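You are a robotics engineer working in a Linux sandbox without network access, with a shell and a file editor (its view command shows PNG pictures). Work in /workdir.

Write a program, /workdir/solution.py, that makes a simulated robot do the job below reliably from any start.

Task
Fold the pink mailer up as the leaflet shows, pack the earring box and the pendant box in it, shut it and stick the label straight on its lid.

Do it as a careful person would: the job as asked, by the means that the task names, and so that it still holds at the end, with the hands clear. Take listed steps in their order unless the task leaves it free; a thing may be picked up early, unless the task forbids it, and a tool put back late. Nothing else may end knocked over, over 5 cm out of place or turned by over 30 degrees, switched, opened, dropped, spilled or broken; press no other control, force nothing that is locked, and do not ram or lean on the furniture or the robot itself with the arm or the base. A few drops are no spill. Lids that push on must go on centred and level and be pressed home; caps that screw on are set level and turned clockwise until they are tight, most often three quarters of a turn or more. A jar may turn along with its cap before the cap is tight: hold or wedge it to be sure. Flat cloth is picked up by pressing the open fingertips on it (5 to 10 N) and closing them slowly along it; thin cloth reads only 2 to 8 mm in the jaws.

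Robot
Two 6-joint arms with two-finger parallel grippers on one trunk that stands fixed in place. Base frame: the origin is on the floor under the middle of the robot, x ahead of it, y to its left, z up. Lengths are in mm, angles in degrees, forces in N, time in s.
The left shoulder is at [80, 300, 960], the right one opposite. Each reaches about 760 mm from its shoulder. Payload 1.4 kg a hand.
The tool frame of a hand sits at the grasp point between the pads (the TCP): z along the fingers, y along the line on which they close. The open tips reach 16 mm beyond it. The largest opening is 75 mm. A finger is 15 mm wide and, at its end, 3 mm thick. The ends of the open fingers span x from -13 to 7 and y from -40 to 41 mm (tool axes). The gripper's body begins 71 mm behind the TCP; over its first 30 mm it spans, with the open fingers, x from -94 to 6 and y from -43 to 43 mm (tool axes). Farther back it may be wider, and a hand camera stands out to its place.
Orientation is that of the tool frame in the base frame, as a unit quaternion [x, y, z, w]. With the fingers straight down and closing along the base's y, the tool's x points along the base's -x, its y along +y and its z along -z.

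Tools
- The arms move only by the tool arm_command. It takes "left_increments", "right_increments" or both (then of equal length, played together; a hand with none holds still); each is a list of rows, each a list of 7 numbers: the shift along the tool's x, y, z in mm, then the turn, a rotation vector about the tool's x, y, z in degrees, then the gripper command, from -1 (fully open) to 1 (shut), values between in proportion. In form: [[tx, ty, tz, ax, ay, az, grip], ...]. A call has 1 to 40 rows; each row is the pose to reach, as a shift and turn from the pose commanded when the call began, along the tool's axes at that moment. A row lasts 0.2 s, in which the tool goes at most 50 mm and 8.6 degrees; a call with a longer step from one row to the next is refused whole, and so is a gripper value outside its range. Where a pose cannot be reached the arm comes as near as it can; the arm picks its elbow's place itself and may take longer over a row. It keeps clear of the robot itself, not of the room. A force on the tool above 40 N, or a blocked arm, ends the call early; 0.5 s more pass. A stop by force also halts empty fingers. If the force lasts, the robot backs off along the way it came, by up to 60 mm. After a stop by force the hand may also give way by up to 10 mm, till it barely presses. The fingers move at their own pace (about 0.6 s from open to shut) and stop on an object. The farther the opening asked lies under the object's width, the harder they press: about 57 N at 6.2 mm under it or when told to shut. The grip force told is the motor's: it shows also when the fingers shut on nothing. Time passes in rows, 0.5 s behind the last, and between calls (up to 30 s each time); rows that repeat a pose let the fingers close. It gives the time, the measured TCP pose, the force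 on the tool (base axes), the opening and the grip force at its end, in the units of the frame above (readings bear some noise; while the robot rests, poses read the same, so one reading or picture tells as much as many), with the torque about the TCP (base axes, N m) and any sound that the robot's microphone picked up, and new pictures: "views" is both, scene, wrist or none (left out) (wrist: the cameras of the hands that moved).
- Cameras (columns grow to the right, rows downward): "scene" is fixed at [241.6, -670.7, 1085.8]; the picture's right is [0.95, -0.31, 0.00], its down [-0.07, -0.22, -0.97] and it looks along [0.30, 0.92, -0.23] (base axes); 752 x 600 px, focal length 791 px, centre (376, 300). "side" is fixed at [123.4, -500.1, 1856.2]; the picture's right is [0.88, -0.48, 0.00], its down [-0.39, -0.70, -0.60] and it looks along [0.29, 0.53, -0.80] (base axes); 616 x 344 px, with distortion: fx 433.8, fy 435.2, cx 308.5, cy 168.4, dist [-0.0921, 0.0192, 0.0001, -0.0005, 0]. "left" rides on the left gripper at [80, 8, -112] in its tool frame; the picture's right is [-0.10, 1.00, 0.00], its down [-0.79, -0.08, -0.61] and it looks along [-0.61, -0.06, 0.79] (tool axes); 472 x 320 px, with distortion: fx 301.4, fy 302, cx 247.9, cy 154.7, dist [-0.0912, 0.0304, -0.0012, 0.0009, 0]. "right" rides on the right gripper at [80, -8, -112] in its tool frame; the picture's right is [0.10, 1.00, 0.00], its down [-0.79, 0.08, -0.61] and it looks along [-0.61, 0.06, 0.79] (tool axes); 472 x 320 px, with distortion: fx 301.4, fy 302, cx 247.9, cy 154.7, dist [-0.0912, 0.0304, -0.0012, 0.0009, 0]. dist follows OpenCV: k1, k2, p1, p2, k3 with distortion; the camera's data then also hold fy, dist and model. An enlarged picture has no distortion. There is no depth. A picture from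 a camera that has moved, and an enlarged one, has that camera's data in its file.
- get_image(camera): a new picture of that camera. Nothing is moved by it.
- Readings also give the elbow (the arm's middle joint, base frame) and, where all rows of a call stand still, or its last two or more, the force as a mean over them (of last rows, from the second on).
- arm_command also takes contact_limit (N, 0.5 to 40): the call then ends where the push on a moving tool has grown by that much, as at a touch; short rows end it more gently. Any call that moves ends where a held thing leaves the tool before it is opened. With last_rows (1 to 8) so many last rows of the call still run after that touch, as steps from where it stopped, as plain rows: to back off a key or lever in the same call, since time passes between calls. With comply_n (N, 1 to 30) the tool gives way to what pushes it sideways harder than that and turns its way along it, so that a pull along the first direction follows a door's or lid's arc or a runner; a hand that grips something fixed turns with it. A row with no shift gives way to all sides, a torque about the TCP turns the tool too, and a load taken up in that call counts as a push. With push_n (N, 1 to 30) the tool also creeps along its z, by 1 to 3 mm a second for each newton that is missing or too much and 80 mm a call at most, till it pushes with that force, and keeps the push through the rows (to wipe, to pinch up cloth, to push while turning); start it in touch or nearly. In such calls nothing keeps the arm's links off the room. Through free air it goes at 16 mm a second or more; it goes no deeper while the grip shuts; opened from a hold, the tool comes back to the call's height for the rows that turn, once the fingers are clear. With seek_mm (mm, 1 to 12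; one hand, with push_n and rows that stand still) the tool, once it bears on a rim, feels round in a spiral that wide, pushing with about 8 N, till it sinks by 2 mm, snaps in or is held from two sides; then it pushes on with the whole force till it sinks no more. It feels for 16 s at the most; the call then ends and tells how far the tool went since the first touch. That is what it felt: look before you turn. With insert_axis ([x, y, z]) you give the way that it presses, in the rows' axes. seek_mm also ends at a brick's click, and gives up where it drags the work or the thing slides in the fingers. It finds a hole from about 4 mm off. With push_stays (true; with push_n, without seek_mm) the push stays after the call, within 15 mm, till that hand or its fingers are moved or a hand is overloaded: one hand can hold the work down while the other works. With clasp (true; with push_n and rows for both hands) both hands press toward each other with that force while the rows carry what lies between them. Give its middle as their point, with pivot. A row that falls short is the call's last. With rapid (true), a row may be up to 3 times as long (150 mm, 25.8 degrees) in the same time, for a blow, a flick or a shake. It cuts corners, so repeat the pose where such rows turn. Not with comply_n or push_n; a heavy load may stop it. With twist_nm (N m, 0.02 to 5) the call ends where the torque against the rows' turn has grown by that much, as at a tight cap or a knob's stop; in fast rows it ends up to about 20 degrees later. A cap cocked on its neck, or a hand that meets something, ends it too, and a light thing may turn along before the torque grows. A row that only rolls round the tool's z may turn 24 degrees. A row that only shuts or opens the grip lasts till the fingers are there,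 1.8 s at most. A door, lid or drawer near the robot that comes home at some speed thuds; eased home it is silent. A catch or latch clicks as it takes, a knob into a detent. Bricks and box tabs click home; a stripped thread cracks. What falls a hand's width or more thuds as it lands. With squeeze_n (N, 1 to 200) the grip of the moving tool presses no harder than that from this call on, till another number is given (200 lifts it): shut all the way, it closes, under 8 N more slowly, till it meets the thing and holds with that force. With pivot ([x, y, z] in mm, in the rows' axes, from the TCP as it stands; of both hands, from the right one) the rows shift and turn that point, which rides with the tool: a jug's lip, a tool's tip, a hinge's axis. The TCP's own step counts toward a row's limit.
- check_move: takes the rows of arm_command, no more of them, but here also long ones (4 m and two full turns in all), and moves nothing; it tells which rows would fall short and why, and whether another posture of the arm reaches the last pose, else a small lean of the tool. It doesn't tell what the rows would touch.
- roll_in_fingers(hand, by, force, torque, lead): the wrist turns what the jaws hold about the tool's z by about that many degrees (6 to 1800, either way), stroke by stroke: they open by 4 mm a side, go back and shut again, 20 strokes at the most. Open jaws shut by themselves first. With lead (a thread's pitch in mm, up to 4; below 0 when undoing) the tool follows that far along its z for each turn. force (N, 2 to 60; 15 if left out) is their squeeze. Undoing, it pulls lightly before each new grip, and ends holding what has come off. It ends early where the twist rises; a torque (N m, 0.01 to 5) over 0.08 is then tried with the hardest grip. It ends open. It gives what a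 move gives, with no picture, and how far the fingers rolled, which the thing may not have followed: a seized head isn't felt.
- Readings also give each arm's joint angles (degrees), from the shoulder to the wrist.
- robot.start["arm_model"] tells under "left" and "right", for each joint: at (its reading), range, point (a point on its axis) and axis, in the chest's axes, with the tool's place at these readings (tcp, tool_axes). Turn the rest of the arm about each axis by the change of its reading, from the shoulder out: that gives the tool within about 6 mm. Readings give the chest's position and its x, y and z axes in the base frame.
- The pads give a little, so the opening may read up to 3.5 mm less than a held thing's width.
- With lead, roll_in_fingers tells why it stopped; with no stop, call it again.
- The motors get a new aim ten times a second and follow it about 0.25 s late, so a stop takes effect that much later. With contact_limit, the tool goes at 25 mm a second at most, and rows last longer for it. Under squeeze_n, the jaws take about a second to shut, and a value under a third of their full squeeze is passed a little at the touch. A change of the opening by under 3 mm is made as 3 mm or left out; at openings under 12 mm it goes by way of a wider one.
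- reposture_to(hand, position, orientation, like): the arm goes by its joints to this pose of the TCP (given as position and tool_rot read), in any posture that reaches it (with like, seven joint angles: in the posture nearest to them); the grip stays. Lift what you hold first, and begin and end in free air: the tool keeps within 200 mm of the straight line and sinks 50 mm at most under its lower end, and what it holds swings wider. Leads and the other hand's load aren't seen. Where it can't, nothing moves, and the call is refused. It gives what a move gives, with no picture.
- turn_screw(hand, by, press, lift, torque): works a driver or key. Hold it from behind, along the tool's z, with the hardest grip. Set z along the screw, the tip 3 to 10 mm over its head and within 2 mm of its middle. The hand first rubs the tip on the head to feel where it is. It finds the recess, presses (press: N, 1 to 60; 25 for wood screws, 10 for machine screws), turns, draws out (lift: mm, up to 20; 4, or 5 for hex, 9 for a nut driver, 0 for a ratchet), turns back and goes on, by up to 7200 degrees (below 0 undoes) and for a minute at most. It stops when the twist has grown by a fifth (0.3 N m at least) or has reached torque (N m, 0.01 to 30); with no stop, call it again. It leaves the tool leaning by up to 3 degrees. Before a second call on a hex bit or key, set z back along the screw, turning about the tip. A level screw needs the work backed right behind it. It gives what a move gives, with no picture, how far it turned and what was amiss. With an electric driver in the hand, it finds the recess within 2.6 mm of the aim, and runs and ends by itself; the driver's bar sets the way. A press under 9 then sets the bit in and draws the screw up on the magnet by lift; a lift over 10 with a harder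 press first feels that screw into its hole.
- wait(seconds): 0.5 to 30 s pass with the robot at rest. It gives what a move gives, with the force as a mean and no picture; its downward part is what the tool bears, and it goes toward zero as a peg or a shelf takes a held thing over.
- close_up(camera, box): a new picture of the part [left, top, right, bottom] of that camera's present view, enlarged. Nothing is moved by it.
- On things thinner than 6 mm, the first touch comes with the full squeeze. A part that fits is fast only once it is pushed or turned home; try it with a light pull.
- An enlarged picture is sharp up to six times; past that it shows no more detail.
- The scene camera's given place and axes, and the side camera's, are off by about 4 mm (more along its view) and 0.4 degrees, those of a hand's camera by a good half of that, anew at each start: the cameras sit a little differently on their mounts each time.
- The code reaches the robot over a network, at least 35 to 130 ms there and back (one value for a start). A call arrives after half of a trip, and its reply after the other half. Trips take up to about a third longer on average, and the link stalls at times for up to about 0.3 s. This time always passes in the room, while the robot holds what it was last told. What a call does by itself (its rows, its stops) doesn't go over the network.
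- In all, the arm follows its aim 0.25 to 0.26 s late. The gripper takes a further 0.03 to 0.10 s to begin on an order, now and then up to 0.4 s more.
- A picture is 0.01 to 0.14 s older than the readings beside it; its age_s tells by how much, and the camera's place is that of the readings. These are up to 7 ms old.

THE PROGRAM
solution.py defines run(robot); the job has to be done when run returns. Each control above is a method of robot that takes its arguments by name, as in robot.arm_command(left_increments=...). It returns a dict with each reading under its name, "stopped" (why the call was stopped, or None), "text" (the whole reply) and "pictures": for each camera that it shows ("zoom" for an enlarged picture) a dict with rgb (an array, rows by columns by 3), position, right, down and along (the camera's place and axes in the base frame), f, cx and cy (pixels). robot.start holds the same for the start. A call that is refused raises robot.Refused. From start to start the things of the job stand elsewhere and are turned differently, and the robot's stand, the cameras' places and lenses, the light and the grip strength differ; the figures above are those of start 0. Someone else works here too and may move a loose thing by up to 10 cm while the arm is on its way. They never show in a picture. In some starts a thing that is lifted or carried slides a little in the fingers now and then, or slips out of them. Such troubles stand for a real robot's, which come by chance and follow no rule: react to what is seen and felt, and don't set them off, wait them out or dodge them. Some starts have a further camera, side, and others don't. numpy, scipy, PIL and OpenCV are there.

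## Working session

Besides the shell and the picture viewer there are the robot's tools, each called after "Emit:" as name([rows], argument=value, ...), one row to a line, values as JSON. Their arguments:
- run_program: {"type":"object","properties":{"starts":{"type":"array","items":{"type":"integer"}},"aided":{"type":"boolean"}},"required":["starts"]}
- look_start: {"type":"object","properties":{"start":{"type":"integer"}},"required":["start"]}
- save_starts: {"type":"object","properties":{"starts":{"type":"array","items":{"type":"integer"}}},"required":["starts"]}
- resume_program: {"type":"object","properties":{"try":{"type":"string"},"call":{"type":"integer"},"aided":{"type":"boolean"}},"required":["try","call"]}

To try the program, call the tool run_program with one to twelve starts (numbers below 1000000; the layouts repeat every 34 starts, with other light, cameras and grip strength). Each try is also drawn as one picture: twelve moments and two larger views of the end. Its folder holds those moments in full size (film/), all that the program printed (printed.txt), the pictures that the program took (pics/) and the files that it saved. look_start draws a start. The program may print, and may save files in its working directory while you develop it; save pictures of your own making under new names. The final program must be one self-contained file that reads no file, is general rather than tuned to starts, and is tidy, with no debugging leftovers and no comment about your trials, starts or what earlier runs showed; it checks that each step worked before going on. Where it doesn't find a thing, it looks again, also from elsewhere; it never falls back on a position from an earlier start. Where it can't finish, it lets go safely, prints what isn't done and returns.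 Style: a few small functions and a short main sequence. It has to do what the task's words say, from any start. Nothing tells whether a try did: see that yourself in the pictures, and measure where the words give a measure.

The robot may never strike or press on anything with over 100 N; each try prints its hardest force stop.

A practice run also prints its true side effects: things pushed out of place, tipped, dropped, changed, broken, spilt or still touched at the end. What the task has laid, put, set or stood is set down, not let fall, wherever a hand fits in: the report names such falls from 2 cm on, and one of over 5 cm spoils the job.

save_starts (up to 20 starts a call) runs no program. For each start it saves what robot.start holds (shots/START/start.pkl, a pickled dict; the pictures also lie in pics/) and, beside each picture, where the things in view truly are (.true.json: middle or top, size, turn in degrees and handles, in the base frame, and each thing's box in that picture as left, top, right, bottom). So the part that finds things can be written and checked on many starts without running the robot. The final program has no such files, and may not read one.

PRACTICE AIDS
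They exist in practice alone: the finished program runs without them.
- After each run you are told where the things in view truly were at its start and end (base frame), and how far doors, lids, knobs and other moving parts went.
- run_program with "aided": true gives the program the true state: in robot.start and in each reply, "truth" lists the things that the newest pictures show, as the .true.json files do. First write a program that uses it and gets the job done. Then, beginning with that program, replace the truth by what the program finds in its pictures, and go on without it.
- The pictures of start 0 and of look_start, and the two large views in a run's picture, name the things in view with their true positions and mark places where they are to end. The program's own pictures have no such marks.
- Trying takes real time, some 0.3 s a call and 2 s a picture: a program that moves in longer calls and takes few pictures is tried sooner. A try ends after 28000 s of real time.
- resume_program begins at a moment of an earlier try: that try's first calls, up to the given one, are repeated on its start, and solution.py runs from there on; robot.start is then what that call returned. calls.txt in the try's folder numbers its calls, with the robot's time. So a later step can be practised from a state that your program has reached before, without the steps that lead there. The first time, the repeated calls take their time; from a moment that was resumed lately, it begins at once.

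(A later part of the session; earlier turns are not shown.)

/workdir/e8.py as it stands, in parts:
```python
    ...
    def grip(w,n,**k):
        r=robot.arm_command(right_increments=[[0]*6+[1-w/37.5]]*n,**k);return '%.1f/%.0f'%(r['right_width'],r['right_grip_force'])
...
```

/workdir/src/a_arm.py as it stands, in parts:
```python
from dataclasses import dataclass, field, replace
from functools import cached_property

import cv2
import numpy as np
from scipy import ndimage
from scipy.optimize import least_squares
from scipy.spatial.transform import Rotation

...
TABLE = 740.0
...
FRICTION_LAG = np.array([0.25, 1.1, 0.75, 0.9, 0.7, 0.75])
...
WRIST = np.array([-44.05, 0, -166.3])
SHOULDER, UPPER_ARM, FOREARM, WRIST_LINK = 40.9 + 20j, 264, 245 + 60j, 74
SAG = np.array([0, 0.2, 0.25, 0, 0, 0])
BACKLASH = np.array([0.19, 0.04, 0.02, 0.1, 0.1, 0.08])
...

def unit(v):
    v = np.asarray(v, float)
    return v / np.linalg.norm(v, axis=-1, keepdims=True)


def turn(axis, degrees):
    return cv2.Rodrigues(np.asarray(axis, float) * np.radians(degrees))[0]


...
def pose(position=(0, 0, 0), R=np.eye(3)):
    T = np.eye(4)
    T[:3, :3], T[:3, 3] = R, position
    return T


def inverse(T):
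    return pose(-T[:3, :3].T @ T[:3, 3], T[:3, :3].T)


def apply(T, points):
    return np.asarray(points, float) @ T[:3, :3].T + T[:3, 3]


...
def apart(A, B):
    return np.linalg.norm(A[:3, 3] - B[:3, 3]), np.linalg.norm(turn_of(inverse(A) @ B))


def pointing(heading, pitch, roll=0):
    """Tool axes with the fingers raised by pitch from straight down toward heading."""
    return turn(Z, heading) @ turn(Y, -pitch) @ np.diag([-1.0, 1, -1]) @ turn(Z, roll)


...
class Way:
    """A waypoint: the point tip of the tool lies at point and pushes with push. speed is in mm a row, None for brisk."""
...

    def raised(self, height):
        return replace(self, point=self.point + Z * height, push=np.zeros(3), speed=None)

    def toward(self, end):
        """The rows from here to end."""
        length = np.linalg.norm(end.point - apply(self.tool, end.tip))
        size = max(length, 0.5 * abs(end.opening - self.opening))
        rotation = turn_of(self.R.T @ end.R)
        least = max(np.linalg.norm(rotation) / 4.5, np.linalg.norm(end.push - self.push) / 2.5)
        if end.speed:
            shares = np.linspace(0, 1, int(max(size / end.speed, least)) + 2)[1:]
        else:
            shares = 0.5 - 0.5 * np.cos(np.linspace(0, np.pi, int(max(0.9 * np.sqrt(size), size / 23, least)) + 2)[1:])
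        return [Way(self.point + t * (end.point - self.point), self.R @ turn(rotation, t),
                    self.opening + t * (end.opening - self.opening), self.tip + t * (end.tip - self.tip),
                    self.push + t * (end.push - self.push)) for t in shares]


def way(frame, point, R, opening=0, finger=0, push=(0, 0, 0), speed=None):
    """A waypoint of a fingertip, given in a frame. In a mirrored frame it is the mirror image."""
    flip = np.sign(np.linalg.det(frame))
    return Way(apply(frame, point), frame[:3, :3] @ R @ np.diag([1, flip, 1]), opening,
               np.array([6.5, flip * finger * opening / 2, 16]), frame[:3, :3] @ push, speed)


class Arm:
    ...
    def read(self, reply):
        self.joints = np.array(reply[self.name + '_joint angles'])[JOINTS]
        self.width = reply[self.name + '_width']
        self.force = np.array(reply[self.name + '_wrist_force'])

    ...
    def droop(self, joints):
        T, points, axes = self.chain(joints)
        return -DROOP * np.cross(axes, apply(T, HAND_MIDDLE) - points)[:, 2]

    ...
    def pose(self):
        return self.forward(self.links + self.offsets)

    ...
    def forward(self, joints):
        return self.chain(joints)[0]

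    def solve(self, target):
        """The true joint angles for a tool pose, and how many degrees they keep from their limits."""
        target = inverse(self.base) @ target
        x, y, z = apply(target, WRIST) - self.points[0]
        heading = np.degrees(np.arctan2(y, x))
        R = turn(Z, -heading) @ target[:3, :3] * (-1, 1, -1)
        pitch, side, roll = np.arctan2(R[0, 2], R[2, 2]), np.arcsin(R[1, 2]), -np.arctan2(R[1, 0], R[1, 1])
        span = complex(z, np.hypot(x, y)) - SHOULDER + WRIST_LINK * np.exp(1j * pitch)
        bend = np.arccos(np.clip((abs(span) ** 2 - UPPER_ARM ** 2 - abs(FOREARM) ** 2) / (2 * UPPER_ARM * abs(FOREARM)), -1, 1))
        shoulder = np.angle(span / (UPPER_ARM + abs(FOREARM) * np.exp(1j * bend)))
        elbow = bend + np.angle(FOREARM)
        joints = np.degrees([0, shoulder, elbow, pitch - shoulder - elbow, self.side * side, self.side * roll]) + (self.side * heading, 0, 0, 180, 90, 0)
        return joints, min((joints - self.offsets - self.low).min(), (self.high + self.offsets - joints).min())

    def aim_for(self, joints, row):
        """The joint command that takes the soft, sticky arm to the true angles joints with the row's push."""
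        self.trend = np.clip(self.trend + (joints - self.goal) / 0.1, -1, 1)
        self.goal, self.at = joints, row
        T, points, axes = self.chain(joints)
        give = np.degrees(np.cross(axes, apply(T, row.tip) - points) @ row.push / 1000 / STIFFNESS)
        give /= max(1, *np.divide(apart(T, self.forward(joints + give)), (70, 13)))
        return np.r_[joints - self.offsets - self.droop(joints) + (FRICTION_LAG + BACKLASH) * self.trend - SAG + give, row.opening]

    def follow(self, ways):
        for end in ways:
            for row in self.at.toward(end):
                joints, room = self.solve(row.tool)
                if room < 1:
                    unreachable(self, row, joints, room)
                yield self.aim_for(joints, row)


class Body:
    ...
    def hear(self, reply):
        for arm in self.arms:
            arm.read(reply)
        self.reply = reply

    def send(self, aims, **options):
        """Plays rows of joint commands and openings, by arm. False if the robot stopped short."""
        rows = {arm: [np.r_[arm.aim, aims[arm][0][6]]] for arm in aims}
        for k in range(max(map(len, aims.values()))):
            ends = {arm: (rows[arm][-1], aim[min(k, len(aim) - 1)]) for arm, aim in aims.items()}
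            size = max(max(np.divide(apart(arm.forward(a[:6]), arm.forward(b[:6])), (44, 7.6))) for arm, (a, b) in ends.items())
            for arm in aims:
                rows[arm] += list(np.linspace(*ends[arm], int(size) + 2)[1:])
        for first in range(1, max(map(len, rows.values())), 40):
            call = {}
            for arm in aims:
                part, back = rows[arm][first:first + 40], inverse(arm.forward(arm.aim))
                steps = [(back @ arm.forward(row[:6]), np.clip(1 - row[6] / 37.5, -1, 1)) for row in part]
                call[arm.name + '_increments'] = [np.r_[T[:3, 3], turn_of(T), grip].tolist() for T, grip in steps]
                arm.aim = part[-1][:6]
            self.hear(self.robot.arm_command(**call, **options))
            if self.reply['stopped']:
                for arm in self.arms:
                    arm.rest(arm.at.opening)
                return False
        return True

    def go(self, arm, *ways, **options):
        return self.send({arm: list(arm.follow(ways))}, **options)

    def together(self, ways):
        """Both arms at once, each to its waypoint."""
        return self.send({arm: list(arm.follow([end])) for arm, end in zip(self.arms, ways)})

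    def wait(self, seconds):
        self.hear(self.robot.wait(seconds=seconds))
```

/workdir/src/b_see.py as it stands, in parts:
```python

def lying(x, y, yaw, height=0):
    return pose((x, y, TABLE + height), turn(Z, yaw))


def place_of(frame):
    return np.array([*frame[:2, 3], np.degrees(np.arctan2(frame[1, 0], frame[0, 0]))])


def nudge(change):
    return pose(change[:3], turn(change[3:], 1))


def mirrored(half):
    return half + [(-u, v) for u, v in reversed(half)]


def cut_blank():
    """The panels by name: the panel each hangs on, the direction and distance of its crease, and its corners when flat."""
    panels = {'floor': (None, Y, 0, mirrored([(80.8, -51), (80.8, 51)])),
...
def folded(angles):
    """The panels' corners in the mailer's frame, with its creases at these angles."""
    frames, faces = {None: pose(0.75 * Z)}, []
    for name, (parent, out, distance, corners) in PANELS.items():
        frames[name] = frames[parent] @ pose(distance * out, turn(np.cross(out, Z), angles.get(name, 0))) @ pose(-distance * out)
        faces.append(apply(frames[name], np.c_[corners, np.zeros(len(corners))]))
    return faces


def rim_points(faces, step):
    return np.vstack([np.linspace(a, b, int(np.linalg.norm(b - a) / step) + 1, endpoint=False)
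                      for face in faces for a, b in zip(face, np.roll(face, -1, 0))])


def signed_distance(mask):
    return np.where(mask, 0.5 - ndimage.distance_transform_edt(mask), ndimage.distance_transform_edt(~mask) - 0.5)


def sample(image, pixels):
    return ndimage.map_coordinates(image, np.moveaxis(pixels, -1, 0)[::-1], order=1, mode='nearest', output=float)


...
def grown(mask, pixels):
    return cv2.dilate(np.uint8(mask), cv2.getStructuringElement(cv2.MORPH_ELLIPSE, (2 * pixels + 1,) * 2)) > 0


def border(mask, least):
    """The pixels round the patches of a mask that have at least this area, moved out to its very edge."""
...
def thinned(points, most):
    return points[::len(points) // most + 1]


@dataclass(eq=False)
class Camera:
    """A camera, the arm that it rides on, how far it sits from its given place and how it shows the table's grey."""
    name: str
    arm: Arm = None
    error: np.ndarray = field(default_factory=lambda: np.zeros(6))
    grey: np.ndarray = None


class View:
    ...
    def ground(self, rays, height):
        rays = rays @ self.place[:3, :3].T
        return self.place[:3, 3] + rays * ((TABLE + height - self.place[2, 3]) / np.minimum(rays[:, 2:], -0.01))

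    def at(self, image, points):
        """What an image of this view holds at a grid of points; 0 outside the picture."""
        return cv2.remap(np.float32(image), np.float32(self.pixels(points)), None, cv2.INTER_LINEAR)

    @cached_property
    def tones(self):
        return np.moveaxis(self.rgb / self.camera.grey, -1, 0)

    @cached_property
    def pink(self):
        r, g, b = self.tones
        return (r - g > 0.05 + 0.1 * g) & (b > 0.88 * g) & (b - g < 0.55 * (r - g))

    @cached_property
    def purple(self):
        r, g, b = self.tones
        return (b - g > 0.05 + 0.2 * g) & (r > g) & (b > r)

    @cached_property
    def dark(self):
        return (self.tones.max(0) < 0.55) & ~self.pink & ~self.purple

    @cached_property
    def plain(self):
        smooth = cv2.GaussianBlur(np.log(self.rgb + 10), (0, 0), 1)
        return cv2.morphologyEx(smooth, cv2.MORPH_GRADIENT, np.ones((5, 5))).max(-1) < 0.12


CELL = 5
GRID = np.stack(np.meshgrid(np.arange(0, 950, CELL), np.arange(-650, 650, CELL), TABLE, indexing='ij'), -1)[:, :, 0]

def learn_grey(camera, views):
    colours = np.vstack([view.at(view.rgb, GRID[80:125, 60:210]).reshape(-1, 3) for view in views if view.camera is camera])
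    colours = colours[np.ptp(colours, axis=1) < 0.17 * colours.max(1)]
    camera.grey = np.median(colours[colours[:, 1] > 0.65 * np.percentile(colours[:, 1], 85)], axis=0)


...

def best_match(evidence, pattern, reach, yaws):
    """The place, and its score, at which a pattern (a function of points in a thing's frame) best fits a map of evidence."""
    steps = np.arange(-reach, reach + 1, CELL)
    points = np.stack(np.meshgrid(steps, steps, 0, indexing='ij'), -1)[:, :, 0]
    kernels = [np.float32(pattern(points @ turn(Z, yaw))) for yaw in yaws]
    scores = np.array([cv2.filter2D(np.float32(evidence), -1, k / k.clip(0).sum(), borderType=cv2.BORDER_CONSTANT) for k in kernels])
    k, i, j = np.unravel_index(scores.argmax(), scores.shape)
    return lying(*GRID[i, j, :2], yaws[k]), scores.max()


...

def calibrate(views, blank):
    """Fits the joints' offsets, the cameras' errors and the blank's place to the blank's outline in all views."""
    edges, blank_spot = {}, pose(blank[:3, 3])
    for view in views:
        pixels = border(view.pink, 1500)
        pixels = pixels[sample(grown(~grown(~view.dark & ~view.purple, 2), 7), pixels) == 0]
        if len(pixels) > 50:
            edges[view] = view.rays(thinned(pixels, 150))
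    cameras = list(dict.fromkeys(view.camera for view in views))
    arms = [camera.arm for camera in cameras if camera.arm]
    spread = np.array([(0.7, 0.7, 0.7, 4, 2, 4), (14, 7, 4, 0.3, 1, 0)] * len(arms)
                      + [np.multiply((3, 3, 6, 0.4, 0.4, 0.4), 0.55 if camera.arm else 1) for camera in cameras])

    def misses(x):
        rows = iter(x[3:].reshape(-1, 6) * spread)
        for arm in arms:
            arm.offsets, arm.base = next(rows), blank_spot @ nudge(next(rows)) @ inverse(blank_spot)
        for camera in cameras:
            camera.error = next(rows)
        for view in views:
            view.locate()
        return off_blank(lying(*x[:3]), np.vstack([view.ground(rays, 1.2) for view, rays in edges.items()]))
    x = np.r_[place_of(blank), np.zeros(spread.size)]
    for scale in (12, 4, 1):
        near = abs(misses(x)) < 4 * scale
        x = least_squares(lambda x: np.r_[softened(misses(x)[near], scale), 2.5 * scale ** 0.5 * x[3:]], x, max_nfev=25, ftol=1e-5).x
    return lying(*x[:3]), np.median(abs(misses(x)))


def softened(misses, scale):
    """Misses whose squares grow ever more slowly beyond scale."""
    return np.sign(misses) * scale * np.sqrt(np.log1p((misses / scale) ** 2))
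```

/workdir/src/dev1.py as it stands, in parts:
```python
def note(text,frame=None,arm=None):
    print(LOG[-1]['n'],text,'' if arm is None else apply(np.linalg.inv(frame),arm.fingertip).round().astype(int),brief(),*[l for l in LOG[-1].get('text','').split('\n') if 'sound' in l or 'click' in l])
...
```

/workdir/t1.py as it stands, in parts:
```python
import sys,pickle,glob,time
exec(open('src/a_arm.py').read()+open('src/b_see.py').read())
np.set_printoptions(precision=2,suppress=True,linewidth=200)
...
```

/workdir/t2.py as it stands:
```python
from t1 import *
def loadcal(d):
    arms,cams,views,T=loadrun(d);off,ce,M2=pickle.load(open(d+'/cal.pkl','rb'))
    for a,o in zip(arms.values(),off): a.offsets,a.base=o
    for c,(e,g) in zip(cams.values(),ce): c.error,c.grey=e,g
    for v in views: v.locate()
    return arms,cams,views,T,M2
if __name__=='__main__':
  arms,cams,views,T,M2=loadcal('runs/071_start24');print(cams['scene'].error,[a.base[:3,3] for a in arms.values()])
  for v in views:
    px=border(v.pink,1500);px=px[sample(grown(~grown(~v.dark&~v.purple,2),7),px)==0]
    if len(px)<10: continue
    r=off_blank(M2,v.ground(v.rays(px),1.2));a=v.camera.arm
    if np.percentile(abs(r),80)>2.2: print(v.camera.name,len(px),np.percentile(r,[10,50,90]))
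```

```bash
cd /workdir && python - <<'E'
s=open('src/a_arm.py').read()
s=s.replace("from dataclasses import","from copy import copy\nfrom dataclasses import").replace("from functools import cached_property\n","from functools import cached_property\nfrom itertools import product, takewhile\n")
s=s.replace("from scipy import ndimage\n","from scipy import ndimage, sparse\n").replace("from scipy.spatial.transform","from scipy.sparse.csgraph import dijkstra\nfrom scipy.spatial import cKDTree\nfrom scipy.spatial.transform")
s=s.replace('''def unit(v):''','''class Mishap(Exception):
    """Something did not go as meant."""


def unit(v):''')
a=s.index("    def toward(self, end):");b=s.index("def way(frame")
s=s[:a].rstrip()+"\n\n\n"+s[b:]
s=s.replace('''    def raised(self, height):
        return replace(self, point=self.point + Z * height, push=np.zeros(3), speed=None)
''','''    def backed(self, up, back=0):
        """The waypoint so far above this one and back along the fingers, with no push."""
        return replace(self, point=self.point + up * Z - back * self.R[:, 2], push=np.zeros(3), speed=None)

    def above(self, height):
        return self.backed(max(0, TABLE + height - self.point[2]))

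    def carried(self, motion, **changes):
        return replace(self, point=apply(motion, self.point), R=motion[:3, :3] @ self.R, **changes)
''')
a=s.index("    def solve(self");b=s.index("    def aim_for")
s=s[:a]+'''    def solve(self, tools):
        """The true joint angles for tool poses, and how many degrees they keep from their limits."""
        tools = inverse(self.base) @ tools
        x, y, z = np.moveaxis(tools[..., :3, :] @ (*WRIST, 1) - self.points[0], -1, 0)
        heading = np.arctan2(y, x)
        level = np.moveaxis(tools[..., 0, :3] + 1j * tools[..., 1, :3], -1, 0) * np.exp(-1j * heading)
        pitch = np.arctan2(-level[2].real, -tools[..., 2, 2])
        side, roll = -np.arcsin(level[2].imag), np.arctan2(level[0].imag, level[1].imag)
        span = z + 1j * np.hypot(x, y) - SHOULDER + WRIST_LINK * np.exp(1j * pitch)
        bend = np.arccos(np.clip((abs(span) ** 2 - UPPER_ARM ** 2 - abs(FOREARM) ** 2) / (2 * UPPER_ARM * abs(FOREARM)), -1, 1))
        shoulder = np.angle(span / (UPPER_ARM + abs(FOREARM) * np.exp(1j * bend)))
        elbow = bend + np.angle(FOREARM)
        joints = np.degrees(np.stack([self.side * heading, shoulder, elbow, pitch - shoulder - elbow + np.pi,
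                                      self.side * side + np.pi / 2, self.side * roll], -1))
        return joints, np.minimum(joints - self.offsets - self.low, self.high + self.offsets - joints).min(-1)

    def forearm(self, joints):
        """Points from the elbow to the wrist."""
        heading, shoulder, elbow = np.exp(1j * np.radians(np.moveaxis(joints[..., None, :3] * (self.side, 1, 1), -1, 0)))
        span = SHOULDER + shoulder * (UPPER_ARM + elbow * FOREARM.conjugate() * np.array([0.4, 0.6, 0.8, 1]))
        return apply(self.base, self.points[0] + np.stack([span.imag * heading.real, span.imag * heading.imag, span.real], -1))

    def rows(self, start, end):
        """The rows between two waypoints. The tip goes straight and the hand turns as the joints would."""
        first, last = self.solve(np.array([start.tool, end.tool]))[0]
        size = max(np.linalg.norm(end.point - apply(start.tool, end.tip)), 0.5 * abs(end.opening - start.opening))
        least = max(apart(start.tool, end.tool)[1] / 4.5, abs(last - first).max() / 8, np.linalg.norm(end.push - start.push) / 2.5)
        if end.speed:
            shares = np.linspace(0, 1, int(max(size / end.speed, least)) + 2)
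        else:
            shares = 0.5 - 0.5 * np.cos(np.linspace(0, np.pi, int(max(0.9 * np.sqrt(size), size / 23, least)) + 2))
        return [Way(start.point + t * (end.point - start.point), self.forward(first + t * (last - first))[:3, :3],
                    start.opening + t * (end.opening - start.opening), start.tip + t * (end.tip - start.tip),
                    start.push + t * (end.push - start.push)) for t in shares[1:-1]] + [end]

'''+s[b:]
s=s.replace("for row in self.at.toward(end):","for row in self.rows(self.at, end):")
s=s.replace('''        return np.r_[joints - self.offsets - self.droop(joints) + (FRICTION_LAG + BACKLASH) * self.trend - SAG + give, row.opening]
''','''        aim = joints - self.offsets - self.droop(joints) + (FRICTION_LAG + BACKLASH) * self.trend - SAG + give
        return np.r_[np.clip(aim, self.low + 0.5, self.high - 0.5), row.opening]
''')
s=s.replace(''' by arm. False if the robot stopped short."""''',''' by arm."""''').replace("""                return False
        return True
""","""                raise Mishap(self.reply['stopped'])
""")
a=s.index("    def go(self, arm")
s=s[:a]+'''    def go(self, arm, *ways, **options):
        self.send({arm: list(arm.follow(ways))}, **options)

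    def together(self, frame, point, R):
        """Both arms at once, to mirrored waypoints."""
        self.send({arm: list(arm.follow([way(own(frame, arm), point, R)])) for arm in self.arms})

    def hop(self, arm, end, height=110):
        """Over everything to a waypoint."""
        self.go(arm, replace(arm.at, push=np.zeros(3)), arm.at.above(height), end.above(height), end)

    def park(self, arm, mailer):
        """To the place beside the mailer from where the hand's camera sees all of it."""
        frame = lying(*np.clip(mailer[:2, 3], (390, -90), (500, 110)), -90)
        self.hop(arm, way(own(frame, arm), (240, -80, 150), pointing(122, 38)))

    def wait(self, seconds):
        self.hear(self.robot.wait(seconds=seconds))

    def feel(self, arm, thinnest, thickest):
        if not thinnest <= arm.width <= thickest:
            raise Mishap(f'the {arm.name} fingers stand {arm.width} mm apart')

    def pair(self, side):
        """The arm of a side and the other one."""
        return self.arms[::-side]
'''
s=s.replace('''def inverse(T):''','''def lying(x, y, yaw, height=0):
    return pose((x, y, TABLE + height), turn(Z, yaw))


def place_of(frame):
    return np.array([*frame[:2, 3], np.degrees(np.arctan2(frame[1, 0], frame[0, 0]))])


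def nudge(change):
    return pose(change[:3], turn(change[3:], 1))


def own(frame, arm):
    """The frame with its first axis toward the arm's own side."""
    return frame @ np.diag([arm.side, 1, 1, 1])


def inverse(T):''')
open('src/a_arm.py','w').write(s)

s=open('src/b_see.py').read()
s="\n\n"+s[s.index("def mirrored"):]
s=s.replace('''        faces.append(apply(frames[name], np.c_[corners, np.zeros(len(corners))]))
    return faces
''','''        faces.append(apply(frames[name], np.c_[(corners + corners[-1:] * 4)[:8], np.zeros(8)]))
    return np.array(faces)


def cuboid(width, length, height):
    square = np.array([(1, -1, 0), (1, 1, 0), (-1, 1, 0), (-1, -1, 0)]) * (width / 2, length / 2, 0)
    sides = [[a, b, b + height * Z, a + height * Z] for a, b in zip(square, np.roll(square, 1, 0))]
    return np.array([square + height * Z] + sides * (height > 0))
''')
s=s.replace('''def rim_points(faces, step):
    return np.vstack([np.linspace(a, b, int(np.linalg.norm(b - a) / step) + 1, endpoint=False)
                      for face in faces for a, b in zip(face, np.roll(face, -1, 0))])
''','''def rim_points(faces, count):
    return np.linspace(faces, np.roll(faces, 1, 1), count, endpoint=False).reshape(-1, 3)


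def outside(polygons, points):
    """How far points lie outside the nearest of some convex polygons."""
    corners = polygons[..., 0] + 1j * polygons[..., 1]
    edges = np.roll(corners, 1, 1) - corners
    edges *= np.where((corners.conj() * edges).imag.sum(1, keepdims=True) < 0, 1, -1)
    across = (((points[..., 0] + 1j * points[..., 1])[..., None, None] - corners) * edges.conj()).imag
    return np.where(abs(edges) > 1e-6, across / (abs(edges) + 1e-9), -np.inf).max(-1).min(-1)
''')
a=s.index("@dataclass(eq=False)\nclass Camera")
s=s[:a]+s[a:].replace('''"""A camera, the arm that it rides on, how far it sits from its given place and how it shows the table's grey."""''','''"""A camera: the arm that it rides on, how far it is off its given place, how it shows the table and where the gripper."""''').replace("    grey: np.ndarray = None\n","    grey: np.ndarray = None\n    gripper: np.ndarray = None\n")
s=s.replace('''    @cached_property
    def plain(self):
        smooth = cv2.GaussianBlur(np.log(self.rgb + 10), (0, 0), 1)
        return cv2.morphologyEx(smooth, cv2.MORPH_GRADIENT, np.ones((5, 5))).max(-1) < 0.12
''','''    @cached_property
    def lightness(self):
        """How light each pixel is against its wider surroundings."""
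        light = self.rgb.min(-1)
        return light / cv2.medianBlur(np.uint8(np.where(self.dark, np.median(light[~self.dark]), light)), 151).clip(1)

    @cached_property
    def white(self):
        return self.lightness > 1.15

    @cached_property
    def black(self):
        return self.dark & (self.lightness < 0.6) & ~self.camera.gripper

    @cached_property
    def plain(self):
        smooth = cv2.GaussianBlur(np.log(self.rgb + 10), (0, 0), 1)
        return (cv2.morphologyEx(smooth, cv2.MORPH_GRADIENT, np.ones((5, 5))).max(-1) < 0.12) & ~self.dark
''')
a=s.index("def learn_grey");b=s.index("def best_match")
s=s[:a]+'''def learn_camera(camera, views):
    views = [view for view in views if view.camera is camera]
    colours = np.vstack([view.at(view.rgb, GRID[80:125, 60:210]).reshape(-1, 3) for view in views])
    colours = colours[np.ptp(colours, axis=1) < 0.17 * colours.max(1)]
    camera.grey = np.median(colours[colours[:, 1] > 0.65 * np.percentile(colours[:, 1], 85)], axis=0)
    camera.gripper = grown(np.mean([view.dark for view in views], axis=0) > 0.75, 5) & bool(camera.arm)


def share(views, colour, height=0):
    """For each cell at this height over the table, the share of the hands' views in which it has a colour."""
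    points, views = GRID + height * Z, [view for view in views if view.camera.arm]
    weights = [view.at(~view.camera.gripper, points) * (unit(view.place[:3, 3] - points)[..., 2] - 0.25).clip(0) for view in views]
    return sum(weight * view.at(getattr(view, colour), points) for view, weight in zip(views, weights)) / (sum(weights) + 0.02)


'''+s[b:]
a=s.index("def best_match");b=s.index("def calibrate")
s=s[:a]+'''class Sighting:
    """The outline of a thing's colour in one view, within reach of where its faces are thought to be."""

    def __init__(self, view, colour, faces, reach):
        self.view = view
        self.scale = np.linalg.norm(faces[0, 0] - view.place[:3, 3]) / view.lens[0, 0]
        mask = ndimage.binary_fill_holes(getattr(view, colour))
        hidden = view.camera.gripper | (view.purple & ~mask)
        if colour == 'pink':
            hidden |= ndimage.binary_opening(view.dark, iterations=2)
        hidden[[0, -1]] = hidden[:, [0, -1]] = True
        self.distances = signed_distance(mask | grown(hidden, 3)).clip(0)
        pixels = border(mask, 400 / self.scale ** 2)
        near = outside(view.pixels(faces), pixels) * self.scale < reach
        self.pixels = thinned(pixels[near & (sample(grown(hidden, 5), pixels) == 0)], 200)

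    def misses(self, faces):
        return self.scale * np.r_[outside(self.view.pixels(faces), self.pixels), sample(self.distances, self.view.pixels(rim_points(faces, 3)))]


@dataclass(eq=False)
class Thing:
    """A box of a size or, with no size, the mailer with its creases at angles."""
    name: str
    colour: str
    size: tuple = None
    height: float = 0
    frame: np.ndarray = None
    angles: dict = field(default_factory=dict)

    def shape(self, angles=()):
        return cuboid(*self.size) if self.size else folded({**self.angles, **dict(angles)})

    @property
    def faces(self):
        return apply(self.frame, self.shape())

    def spot(self, views):
        """Finds the thing roughly, as a patch of its colour and outline anywhere on the table."""
        shape = self.shape()
        steps = np.arange(-1, 1.001, CELL / (abs(shape).max() // CELL * CELL + 50)) * (abs(shape).max() // CELL * CELL + 50)
        off = outside(shape[:1] if self.size else shape, np.stack(np.meshgrid(steps, steps, indexing='ij'), -1))
        pattern = np.float32((2.0 * (off < 1) - (off < 18)) / (off < 1).sum())
        evidence, yaws = np.float32(share(views, self.colour, self.height + shape[0, 0, 2])), range(0, 360, 6)
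        scores = np.array([cv2.filter2D(evidence, -1, ndimage.rotate(pattern, yaw, reshape=False, order=1)) for yaw in yaws])
        k, i, j = np.unravel_index(scores.argmax(), scores.shape)
        note(f'spot {self.name} {scores.max():.2f}')
        if scores.max() < 0.4:
            raise Mishap(f'the {self.name} is not in sight')
        self.frame = lying(*GRID[i, j, :2], yaws[k], self.height)

    def search(self, views):
        """Finds the thing roughly within a hand's width of where it was."""
        sightings, shape = [Sighting(view, self.colour, self.faces, 130) for view in views], self.shape()
        shifts = range(-110, 111, 20)
        self.frame = min((self.frame @ nudge((x, y, 0, 0, 0, yaw)) for x, y, yaw in product(shifts, shifts, range(-30, 31, 15))),
                         key=lambda frame: sum(abs(s.misses(apply(frame, shape))).clip(0, 30).sum() for s in sightings))

    def fit(self, views, folds=()):
        """Fits the thing's place and creases to its outlines. The creases in folds may have gone to those angles.

        Gives the share of the outlines that the fit explains."""
        folds = dict(folds)
        creases = list({**self.angles, **folds})
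        spread = np.array([10, 10, 5] + [25 if crease in folds else 5 for crease in creases])

        def faces(x):
            return apply(lying(*x[:3], self.height), self.shape(zip(creases, x[3:])))

        def misses(x):
            now = faces(x)
            return [sighting.misses(now) for sighting in sightings]

        def refine(guess):
            change = 0.0 * spread
            for scale in (6, 1.5):
                result = least_squares(lambda d: np.r_[softened(np.concatenate(misses(guess + d * spread)), scale), 2 * d],
                                       change, max_nfev=15, ftol=1e-4)
                change = result.x
            return result.cost, list(guess + change * spread)
        guesses = [np.r_[place_of(self.frame), [{**self.angles, **new}.get(crease, 0) for crease in creases]] for new in [folds] + [{}] * bool(folds)]
        sightings = [Sighting(view, self.colour, np.vstack([faces(guess) for guess in guesses]), 10 if self.size else 25) for view in views]
        x = min(map(refine, guesses))[1]
        self.frame, self.angles = lying(*x[:3], self.height), dict(zip(creases, x[3:]))
        met = [abs(miss[:len(sighting.pixels)]) < 3.5 for sighting, miss in zip(sightings, misses(x))]
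        return sum(map(np.sum, met)) / max(sum(map(len, met)), 40)


'''+s[b:]
open('src/b_see.py','w').write(s)
E
cat > t5.py <<'E'
from t2 import *
import t1
t1.note=lambda s:print(s,end='; ')
for s in(24,8,10,29,6,9):
  arms,cams,views,T,M2=loadcal(f'runs/071_start{s}');views=views[3:]
  for c in cams.values(): learn_camera(c,views)
  m=T['pink mailer'];G=M2@inverse(lying(*m['centre'][:2],m['yaw']))
  for th,sym in((Thing('pink mailer','pink'),360),(Thing('pendant box','purple',(48,75,18)),180),(Thing('earring box','black',(50,50,18)),90),(Thing('label','white',(60,80,0),62),180)):
    t=time.time();th.spot(views);tr=place_of(G@lying(*T[th.name]['centre'][:2],T[th.name]['yaw']));F=th.frame;h='right' if th.height else 'left'
    for V in([v for v in views if v.camera.name==h],views[-3:]):
        th.frame=F;q=th.fit(V);e=place_of(th.frame)-tr;e[2]=(e[2]+sym/2)%sym-sym/2;print(e.round(1),round(q,2),end=' ')
    print('%.1fs'%(time.time()-t))
E
python t5.py
```

```text
spot pink mailer 0.96; [ 0.2 -0.   0. ] 0.98 [ 0.7  0.1 -0. ] 0.99 0.9s
spot pendant box 0.70; [-1.4  0.6  0.1] 0.96 [-0.3  1.4  0.4] 0.99 0.6s
spot earring box 0.47; [-0.9  1.7  1. ] 0.93 [-2.3 -0.   0.3] 0.92 1.0s
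spot label 0.70; [ 1.5 -1.1 -0. ] 0.84 [ 1.  -0.5  0.1] 0.99 0.6s
spot pink mailer 0.95; [-0.   0.1  0. ] 0.96 [0.5 0.2 0.1] 0.97 1.0s
spot pendant box 0.67; [2.5 3.1 0.5] 0.97 [1.6 1.2 1.2] 1.0 0.6s
spot earring box 0.51; [  -53.2 -1078.5   -33.1] 0.18 [  -58.5 -1064.7   -37.1] 0.38 1.0s
spot label 0.67; [-1.2  2.1 -0.7] 0.88 [-0.5  1.7 -0.3] 0.88 0.6s
spot pink mailer 0.95; [-0.  0.  0.] 0.97 [0.6 0.2 0. ] 0.98 0.9s
spot pendant box 0.65; [ 2.2  1.  -0.1] 0.97 [3.1 1.4 1.5] 0.99 0.7s
spot earring box 0.49; [0.4 2.  0.7] 0.89 [0.9 1.3 1.6] 0.89 0.9s
spot label 0.72; [ 0.4 -0.8 -0.2] 0.91 [ 1.4 -0.6  0.4] 1.0 0.6s
spot pink mailer 0.95; [ 0.2 -0.1  0. ] 0.99 [ 0.5  0.  -0. ] 1.0 0.9s
spot pendant box 0.59; [ 4.   0.6 -0.8] 0.96 [ 2.7 -0.4  0.2] 0.96 0.6s
spot earring box 0.51; [ 3.8  2.7 -1.3] 0.87 [ 3.9  2.6 -0.1] 0.82 1.0s
spot label 0.73; [-1.3 -3.3 -0.9] 0.95 [-2.5 -3.6 -0.4] 0.85 0.6s
spot pink mailer 0.90; [ 0.1  0.2 -0. ] 0.9 [0.3 0.4 0. ] 1.0 1.0s
spot pendant box 0.61; [1.  2.8 0.4] 0.97 [ 1.1  3.3 -0.7] 0.99 0.6s
spot earring box 0.49; [-0.9  2.1  0.7] 0.96 [-1.3  1.4  0.2] 0.97 0.9s
spot label 0.67; [ 4.5 -1.   0.3] 0.87 [4.2 0.4 0.6] 0.95 0.6s
spot pink mailer 0.93; [ 0.1  0.  -0. ] 0.98 [0.3 0.1 0. ] 0.96 1.0s
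spot pendant box 0.67; [2.9 2.8 0.7] 0.98 [ 4.9  4.9 12.7] 0.7 0.7s
spot earring box 0.49; [ 2.7  0.6 -0.4] 0.89 [ 2.4 -0.4 -0.9] 0.89 1.1s
spot label 0.71; [-1.  -2.8 -0.4] 0.9 [ 0.1 -2.8  0.6] 0.88 0.6s
```

```bash
cd /workdir && python - <<'E'
s=open('src/b_see.py').read()
a=s.index("        shape = self.shape()\n        steps");b=s.index("        evidence, yaws")
s=s[:a]+'''        shape = self.shape()
        reach = int(abs(shape).max() / CELL) + 10
        points = CELL * (np.indices((2 * reach + 1,) * 2).transpose(1, 2, 0) - reach)
        off = outside(shape[:1] if self.size else shape, points)
        flower = (np.linalg.norm(points, axis=-1) < 9) & (self.colour == 'black')
        pattern = np.float32((2.0 * (off < 1) - (off < 18) - 4 * flower) / (off < 1).sum())
'''+s[b:]
s=s.replace("scores.max() < 0.4:","scores.max() < 0.25:")
open('src/b_see.py','w').write(s)
E
python t5.py | grep earring
cat > src/c_fold.py <<'E'


INNER = 1
FLIP = np.diag([1, -1, 1, 1])
LABEL_PLACE = pose((25, 8, 57))


def ahead(pitch, lean=0):
    return turn(Y, lean) @ pointing(90, pitch)


def spoke(angle):
    return np.array([np.cos(np.radians(angle)), 0, np.sin(np.radians(angle))])


def press(body, arm, frame, u, v, R, force):
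    body.hop(arm, way(frame, (u, v, 12), R))
    body.go(arm, way(frame, (u, v, 1), R, speed=2.5), way(frame, (u, v, 1), R, push=-force * Z, speed=3))


def pinch(body, arm, grip, up=45, back=25):
    """Takes a standing wall between the fingers and shuts them on it."""
    body.hop(arm, grip.backed(up, back))
    body.go(arm, grip, *[replace(grip, opening=0, speed=4)] * 4)
    body.feel(arm, 0.5, 9)


def let_go(body, arm, up=55, back=25, opening=32):
    body.go(arm, arm.at.backed(0), *[replace(arm.at.backed(0), opening=opening, speed=4)] * 2)
    body.go(arm, arm.at.backed(up, back))


def pry(body, arm, hinge, radius, pitch):
    """Lifts a flat flap by the friction of a fingertip on its edge. The flap lies along the first axis of hinge."""
    R = ahead(pitch, -12)
    body.hop(arm, way(hinge, (radius + 11, 0, 10), R))
    body.go(arm, way(hinge, (radius + 10, 0, 2), R, speed=3), way(hinge, (radius + 8, 0, -1), R, push=-3 * Z, speed=2.5),
            *[way(hinge, (radius - 2, 0, -1), R, push=(-5.5, 0, -3), speed=2)] * 2)
    body.note('edge', hinge, arm)
    body.go(arm, way(hinge, (radius - 2, 0, -1), R, push=(-3.5, 0, -3), speed=2),
            *(way(hinge, radius * spoke(a), ahead(pitch, min(-12, -4 - 0.65 * a)), push=-3.5 * spoke(a) + (a > 3) * spoke(a + 90), speed=3)
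              for a in range(3, 40, 9)))
    body.go(arm, way(hinge, (radius + 18) * spoke(33), R, speed=6))
    body.note('pried')


def crease(body, arm, hinge, radius, pitch, seconds, effort):
    """Lifts a flat flap, turns it right over and presses it flat, so that it springs back to upright."""
    pry(body, arm, hinge, radius, pitch)
    pitch = max(pitch, 30)
    R = ahead(pitch, 2)
    body.go(arm, way(hinge, (radius + 22) * spoke(25), R), way(hinge, (radius + 14, 0, 8), R),
            way(hinge, (radius + 11, 0, 2), R, speed=2.5), way(hinge, (radius - 2, 0, 2), R, push=-2.5 * X, speed=3))
    body.go(arm, *(way(hinge, radius * spoke(a) - 10 * spoke(max(a, 90)), ahead(pitch, a / 8), speed=4 + a / 40,
                       push=-np.clip(5 - a / 15, 0, 2.5) * spoke(a) + (0.5 + effort * a / 160) * spoke(a + 90)) for a in range(16, 161, 12)))
    R = ahead(pitch, 20)
    body.go(arm, way(hinge, (14 - radius, 0, 4), R, push=-6 * Z, speed=3))
    body.wait(seconds)
    body.go(arm, *(way(hinge, (radius - 8) * spoke(a), R, speed=8) for a in (150, 120, 90)), way(hinge, (radius + 10) * spoke(65), R, speed=8))


def pinch_fold(body, arm, hinge, start, pitch):
    """Leads a flap round its upright hinge with one finger and pinches it flat. It turns from the first axis to the second."""
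    def at(x, y, opening, speed=8):
        return way(hinge, (x, y, 0), pointing(180, pitch), opening, finger=-1, speed=speed)
    body.hop(arm, at(*start, 0, None))
    body.go(arm, at(32, -21, 0), at(35, 6, 20), at(22, 26, 40), at(2, 33, 46), at(-16, 29, 40))
    body.go(arm, at(-24, 15, 22), *[at(-26, 0, 0)] * 3)
    body.note('flat %.1f' % arm.width)
    body.go(arm, at(-22, 21, 26), at(-3, 31, 42), at(22, 26, 50))
    body.go(arm, arm.at.above(110))


def on_back_ear(frame, angle, point, R, opening, **more):
    """A grip on a back ear, with the back wall at an angle."""
    return way(frame, np.array([77.5, 51, 1]) + turn(X, angle) @ (0, *point), R, opening, **more)


def on_side_wall(frame, pitch=45):
    return way(frame, (78.4, -22, 28), ahead(pitch), 36)


def crease_back_ear(body, mailer, side, across=1, facing=1, pitch=22, spot=(50, 36), heading=155):
    arm, helper = body.pair(side)
    press(body, helper, own(mailer, helper), *spot, pointing(heading, 42), 15)
    crease(body, arm, own(mailer, arm) @ pose((78.4 * across, 70, 0)) @ np.diag([across, facing, 1, 1]), 47.1, pitch, 0.5, 0.7)
    body.park(arm, mailer)
    return {('back ear', side * across): 90}


def crease_front_wall(body, mailer, side):
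    arm, helper = body.pair(side)
    press(body, helper, own(mailer, helper), -5, 27, turn(X, -30) @ pointing(160, 38), 15)
    crease(body, arm, own(mailer, arm) @ pose((52, -51, 0), turn(Z, -90)) @ FLIP, 57.3, 22, 4, 2)
    body.park(arm, mailer)
    return {'front': 92}


def fold_front_ear(body, mailer, side):
    arm, helper = body.pair(side)
    pinch(body, helper, way(own(mailer, helper), (50, -50, 40), pointing(180, 45), 34))
    pinch_fold(body, arm, own(mailer, arm) @ pose((78.4, -51, 25)), (14, -44), 45)
    let_go(body, helper)
    return {('front ear', side): 90}


def raise_back_wall(body, mailer, side):
    """Turns the back wall up by one ear and then the other, and locks it with a side wall."""
    first, second = body.pair(side)
    for arm, point, angles, pitch in ((first, (25, 14), (0, 48), 8), (second, (16, 24), (48, 92), -42)):
        frame = own(mailer, arm)
        pinch(body, arm, on_back_ear(frame, angles[0], point, ahead(pitch + angles[0]), 34))
        if arm is second:
            let_go(body, first)
            body.park(first, mailer)
        body.go(arm, *(on_back_ear(frame, a, point, ahead(pitch + a), 0, speed=5) for a in np.linspace(*angles, 5)[1:]))
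        body.note('back up')
    return {'back': 84, **roll_side_wall(body, mailer, side)}


def roll_other_wall(body, mailer, side):
    helper = body.pair(side)[1]
    pinch(body, helper, on_side_wall(own(mailer, helper), 40))
    return roll_side_wall(body, mailer, side)


def tilt(body, arm, mailer, angle, force):
    """Rocks the pinched mailer about its bottom edge on the arm's side."""
    edge = pose(apply(own(mailer, arm), (81, 0, 0)))
    body.go(arm, arm.at.carried(edge @ pose(R=turn(mailer[:3, 1], angle * arm.side)) @ inverse(edge), push=-force * Z, speed=3))


def roll_side_wall(body, mailer, side):
    """With the mailer in the other hand, lifts a side wall, rolls it over the ears and seats its tab."""
    arm, helper = body.pair(side)

    def at(u, z, lean, opening, speed=6, **more):
        return way(own(mailer, arm), (80.8 + u, 0, z), ahead(40, lean), opening, INNER, speed=speed, **more)
    body.hop(arm, at(138, 8, 22, 0, None))
    tilt(body, helper, mailer, 8, 3)
    body.go(arm, at(108, 8, 22, 0))
    tilt(body, helper, mailer, -8, 9)
    body.go(arm, at(104, 14, 22, 0), at(90, 43, 22, 0), at(56, 77, 22, 0), at(13, 92, 22, 25), at(-30, 85, 22, 50),
            at(-45, 62, 20, 52), at(-39, 38, 15, 46))
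    body.note('roll')
    let_go(body, helper)
    body.park(helper, mailer)
    body.go(arm, at(-33, 22, 5, 40), at(-24, 12, 0, 30, 4), at(-24, 12, 0, 30), at(-3, 14, 0, 7, 3), *[at(-2.4, 14, 0, 0)] * 4)
    body.note('pinched %.1f' % arm.width)
    body.go(arm, *[at(-2.4, 14, 0, 0)] * 3, at(-2.4, 8, 0, 0, 1, push=-6 * Z), squeeze_n=2)
    body.go(arm, *[at(-2.4, 8, 0, 0)] * 3, squeeze_n=200)
    body.feel(arm, 3, 9)
    let_go(body, arm)
    return {('wall', side): 90, ('rim', side): 83, ('lining', side): 97}


def lid_frame(mailer, angle):
    """The lid's hinge, with the third axis along the lid and the second out of its outer face."""
    return mailer @ pose((0, 51, 0.75), turn(X, -8)) @ pose((0, 0, 58.4), turn(X, angle))


def fold_wing(body, mailer, side):
    arm, helper = body.pair(side)
    hinge = lid_frame(own(mailer, arm), 8) @ pose((72.5, 0, 62)) @ FLIP
    body.hop(arm, way(hinge, (90, -25, 0), pointing(180, 55)))
    pinch(body, helper, way(lid_frame(own(mailer, helper), 8), (42, 0, 83), pointing(180, 53), 60), 5, 95)
    pinch_fold(body, arm, hinge, (70, -25), 55)
    let_go(body, helper, 5, 95)
    return {('wing', side): 90, 'lid': 0}


def bend_tuck(body, mailer, side):
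    """Creases the tuck flap and the lid only so far that both keep their spring."""
    arm, helper = body.pair(side)

    def at(lid, angle, back=0, down=0, opening=0):
        tuck = lid_frame(own(mailer, arm), lid) @ pose((0, 0, 99.6), turn(X, angle))
        return replace(way(tuck, (48, 0, 30), pointing(180, 50), opening, speed=5), push=mailer[:3, :3] @ (0, back, -down))
    body.hop(arm, at(0, 0, opening=60).backed(5, 60))
    pinch(body, helper, way(own(mailer, helper), (45, -51, 40), pointing(180, 45), 30))
    body.go(helper, replace(helper.at, push=-7 * Z))
    pinch(body, arm, at(0, 0, opening=60), 5, 60)
    body.go(arm, at(-12, 20, 3.4, 1), at(-24, 55, 3.4, 2), at(-34, 102, 3.3, 3))
    body.note('tuck bent')
    body.go(arm, at(-12, 70, 0.5, 0.5), at(5, 62, -1), at(22, 54, -1.2), at(3, 58))
    let_go(body, arm, 0, 50, 24)
    body.park(arm, mailer)
    let_go(body, helper, 30, 50)
    return {'tuck': 50, 'lid': 0}


def shut_lid(body, mailer, side):
    """Shuts the lid with the fingers astride its front crease: one bends the tuck flap, the other leads the lid."""
    arm = body.pair(side)[0]

    def astride(front, rear, force, speed=4):
        lean = np.degrees(np.arctan2(*np.subtract(rear, front)[:0:-1]))
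        return way(own(mailer, arm), front, turn(X, lean) @ pointing(180, 54), np.linalg.norm(np.subtract(rear, front)), 1, -force * Z, speed)

    def at(hinge, lid, angle, on_tuck, on_lid, clear=0, force=3.3, speed=4):
        top = pose((0, hinge, 59), turn(X, lid))
        return astride(apply(top @ pose((0, 0, 99.6), turn(X, angle)), (0, 1, on_tuck)), apply(top, (0, 1 + clear, on_lid)), force, speed)
    body.hop(arm, at(59, -6, 54, 42, 116, 19, 0, None), 205)
    for stage in ((58, 6, 64, 41, 92, 11, 0.8), (54, 16, 78, 38, 79, 0, 1.2), (51, 26, 96, 36, 66, 0, 2.3), (52, 40, 108, 34, 60, 0, 2.8),
                  (52, 55, 112, 31, 56), (52, 70, 112, 28, 54), (52, 80, 108, 18, 52)):
        body.go(arm, at(*stage))
        body.note(stage[1:3])
    body.go(arm, astride((0, -52, 76), (0, -5, 67), 3.3))
    body.go(arm, astride((0, -55, 66), (0, -12, 59), 4), astride((0, -45, 62), (0, -30, 59), 5))
    body.go(arm, arm.at.backed(0), replace(arm.at.backed(70), speed=4))
    return {'lid': 97, 'tuck': 82}


def on_box(frame, height, R, opening, **more):
    return way(frame, (0, 2, height + abs(R[2, 1]) * max(opening, 48) / 2), R, opening, **more)


def pick_box(body, frame, R):
    body.hop(body.left, on_box(frame, 35, R, 75), 80)
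    body.go(body.left, on_box(frame, 8, R, 75, speed=5), on_box(frame, 3, R, 75, speed=2.5), *[on_box(frame, 3, R, 0, speed=8)] * 3, squeeze_n=25)
    body.go(body.left, on_box(frame, 28, R, 0, speed=8))
    body.feel(body.left, 43, 53)


def set_box_down(body, frame, R):
    body.go(body.left, on_box(frame, 28, R, 0, speed=8))
    body.feel(body.left, 43, 53)
    body.go(body.left, on_box(frame, 4, R, 0, speed=2.5, push=-2 * Z), *[on_box(frame, 4, R, 58, speed=20)] * 4)
    body.go(body.left, body.left.at.above(80), squeeze_n=200)


def put_box_in(body, mailer, place, R):
    body.hop(body.left, on_box(mailer @ pose((-170, -15, 0)) @ place, 85, R, 0), 85)
    body.go(body.left, on_box(mailer @ pose((0, -12, 0)) @ place, 85, R, 0), on_box(mailer @ place, 70, R, 0))
    set_box_down(body, mailer @ place, R)


def on_label(frame, grip, v, z, pitch, opening, **more):
    """The fingers lie in the label's plane with the axes grip, and are then tipped down to a pitch."""
    return way(frame, (9.5 * grip[0, 0], v, z), turn(X, pitch - 90) @ grip, opening, **more)


def peel_label(body, label, grip, pitch):
    arm = body.right
    body.hop(arm, on_label(label, grip, -56, 4, pitch, 28), 100)
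    body.go(arm, on_label(label, grip, -25, 1, pitch, 28, speed=5))
    body.go(arm, *[on_label(label, grip, -25, 1, pitch, 0, speed=4)] * 4)
    body.go(arm, on_label(label, grip, -22, 20, pitch, 0, speed=3), on_label(label, grip, -12, 70, pitch, 0, speed=5))


def stick_label(body, mailer, grip):
    """Lays the label on the lid from its far end, and holds it there with the other hand while the fingers draw out."""
    arm, helper, place = body.right, body.left, mailer @ LABEL_PLACE
    body.hop(arm, on_label(place, grip, -10, 80, 50, 0), 137)
    body.go(arm, on_label(place, grip, -5, 52, 50, 0), on_label(place, grip, -5, 45, 50, 0, speed=2))
    body.go(arm, *(on_label(place, grip, 40 - 63 * spoke(a)[0], 63 * spoke(a)[2], 50 + (45 - a) / 8, 0, speed=3) for a in (35, 25, 15, 5)))
    for v in (30, 12):
        press(body, helper, place, 0, v, pointing(-30, 60), 10)
    body.go(arm, *[on_label(place, grip, -20, 9, 50, 12, speed=4)] * 3)
    body.go(arm, *(on_label(place, grip, v, z, 35, 12, speed=2) for v, z in ((-30, 10), (-62, 10), (-66, 30))))
    body.park(helper, mailer)
    press(body, arm, place, 0, -32, pointing(110, 25), 6)
E
```

```text
spot earring box 0.40; [-0.9  1.7  1. ] 0.93 [-2.3 -0.   0.3] 0.92 1.0s
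spot earring box 0.46; [ 2.3  1.  -1.2] 0.93 [-0.1  2.1 -1.8] 1.0 0.9s
spot earring box 0.49; [0.4 2.  0.7] 0.89 [0.9 1.3 1.6] 0.89 1.0s
spot earring box 0.40; [ 3.7  2.7 -1.8] 0.87 [ 4.   2.6 -0.2] 0.83 1.0s
spot earring box 0.37; [-0.9  2.1  0.7] 0.96 [-1.3  1.4  0.2] 0.98 0.9s
spot earring box 0.46; [ 2.8  0.6 -0.1] 0.95 [ 2.4 -0.4 -0.9] 0.89 1.0s
```

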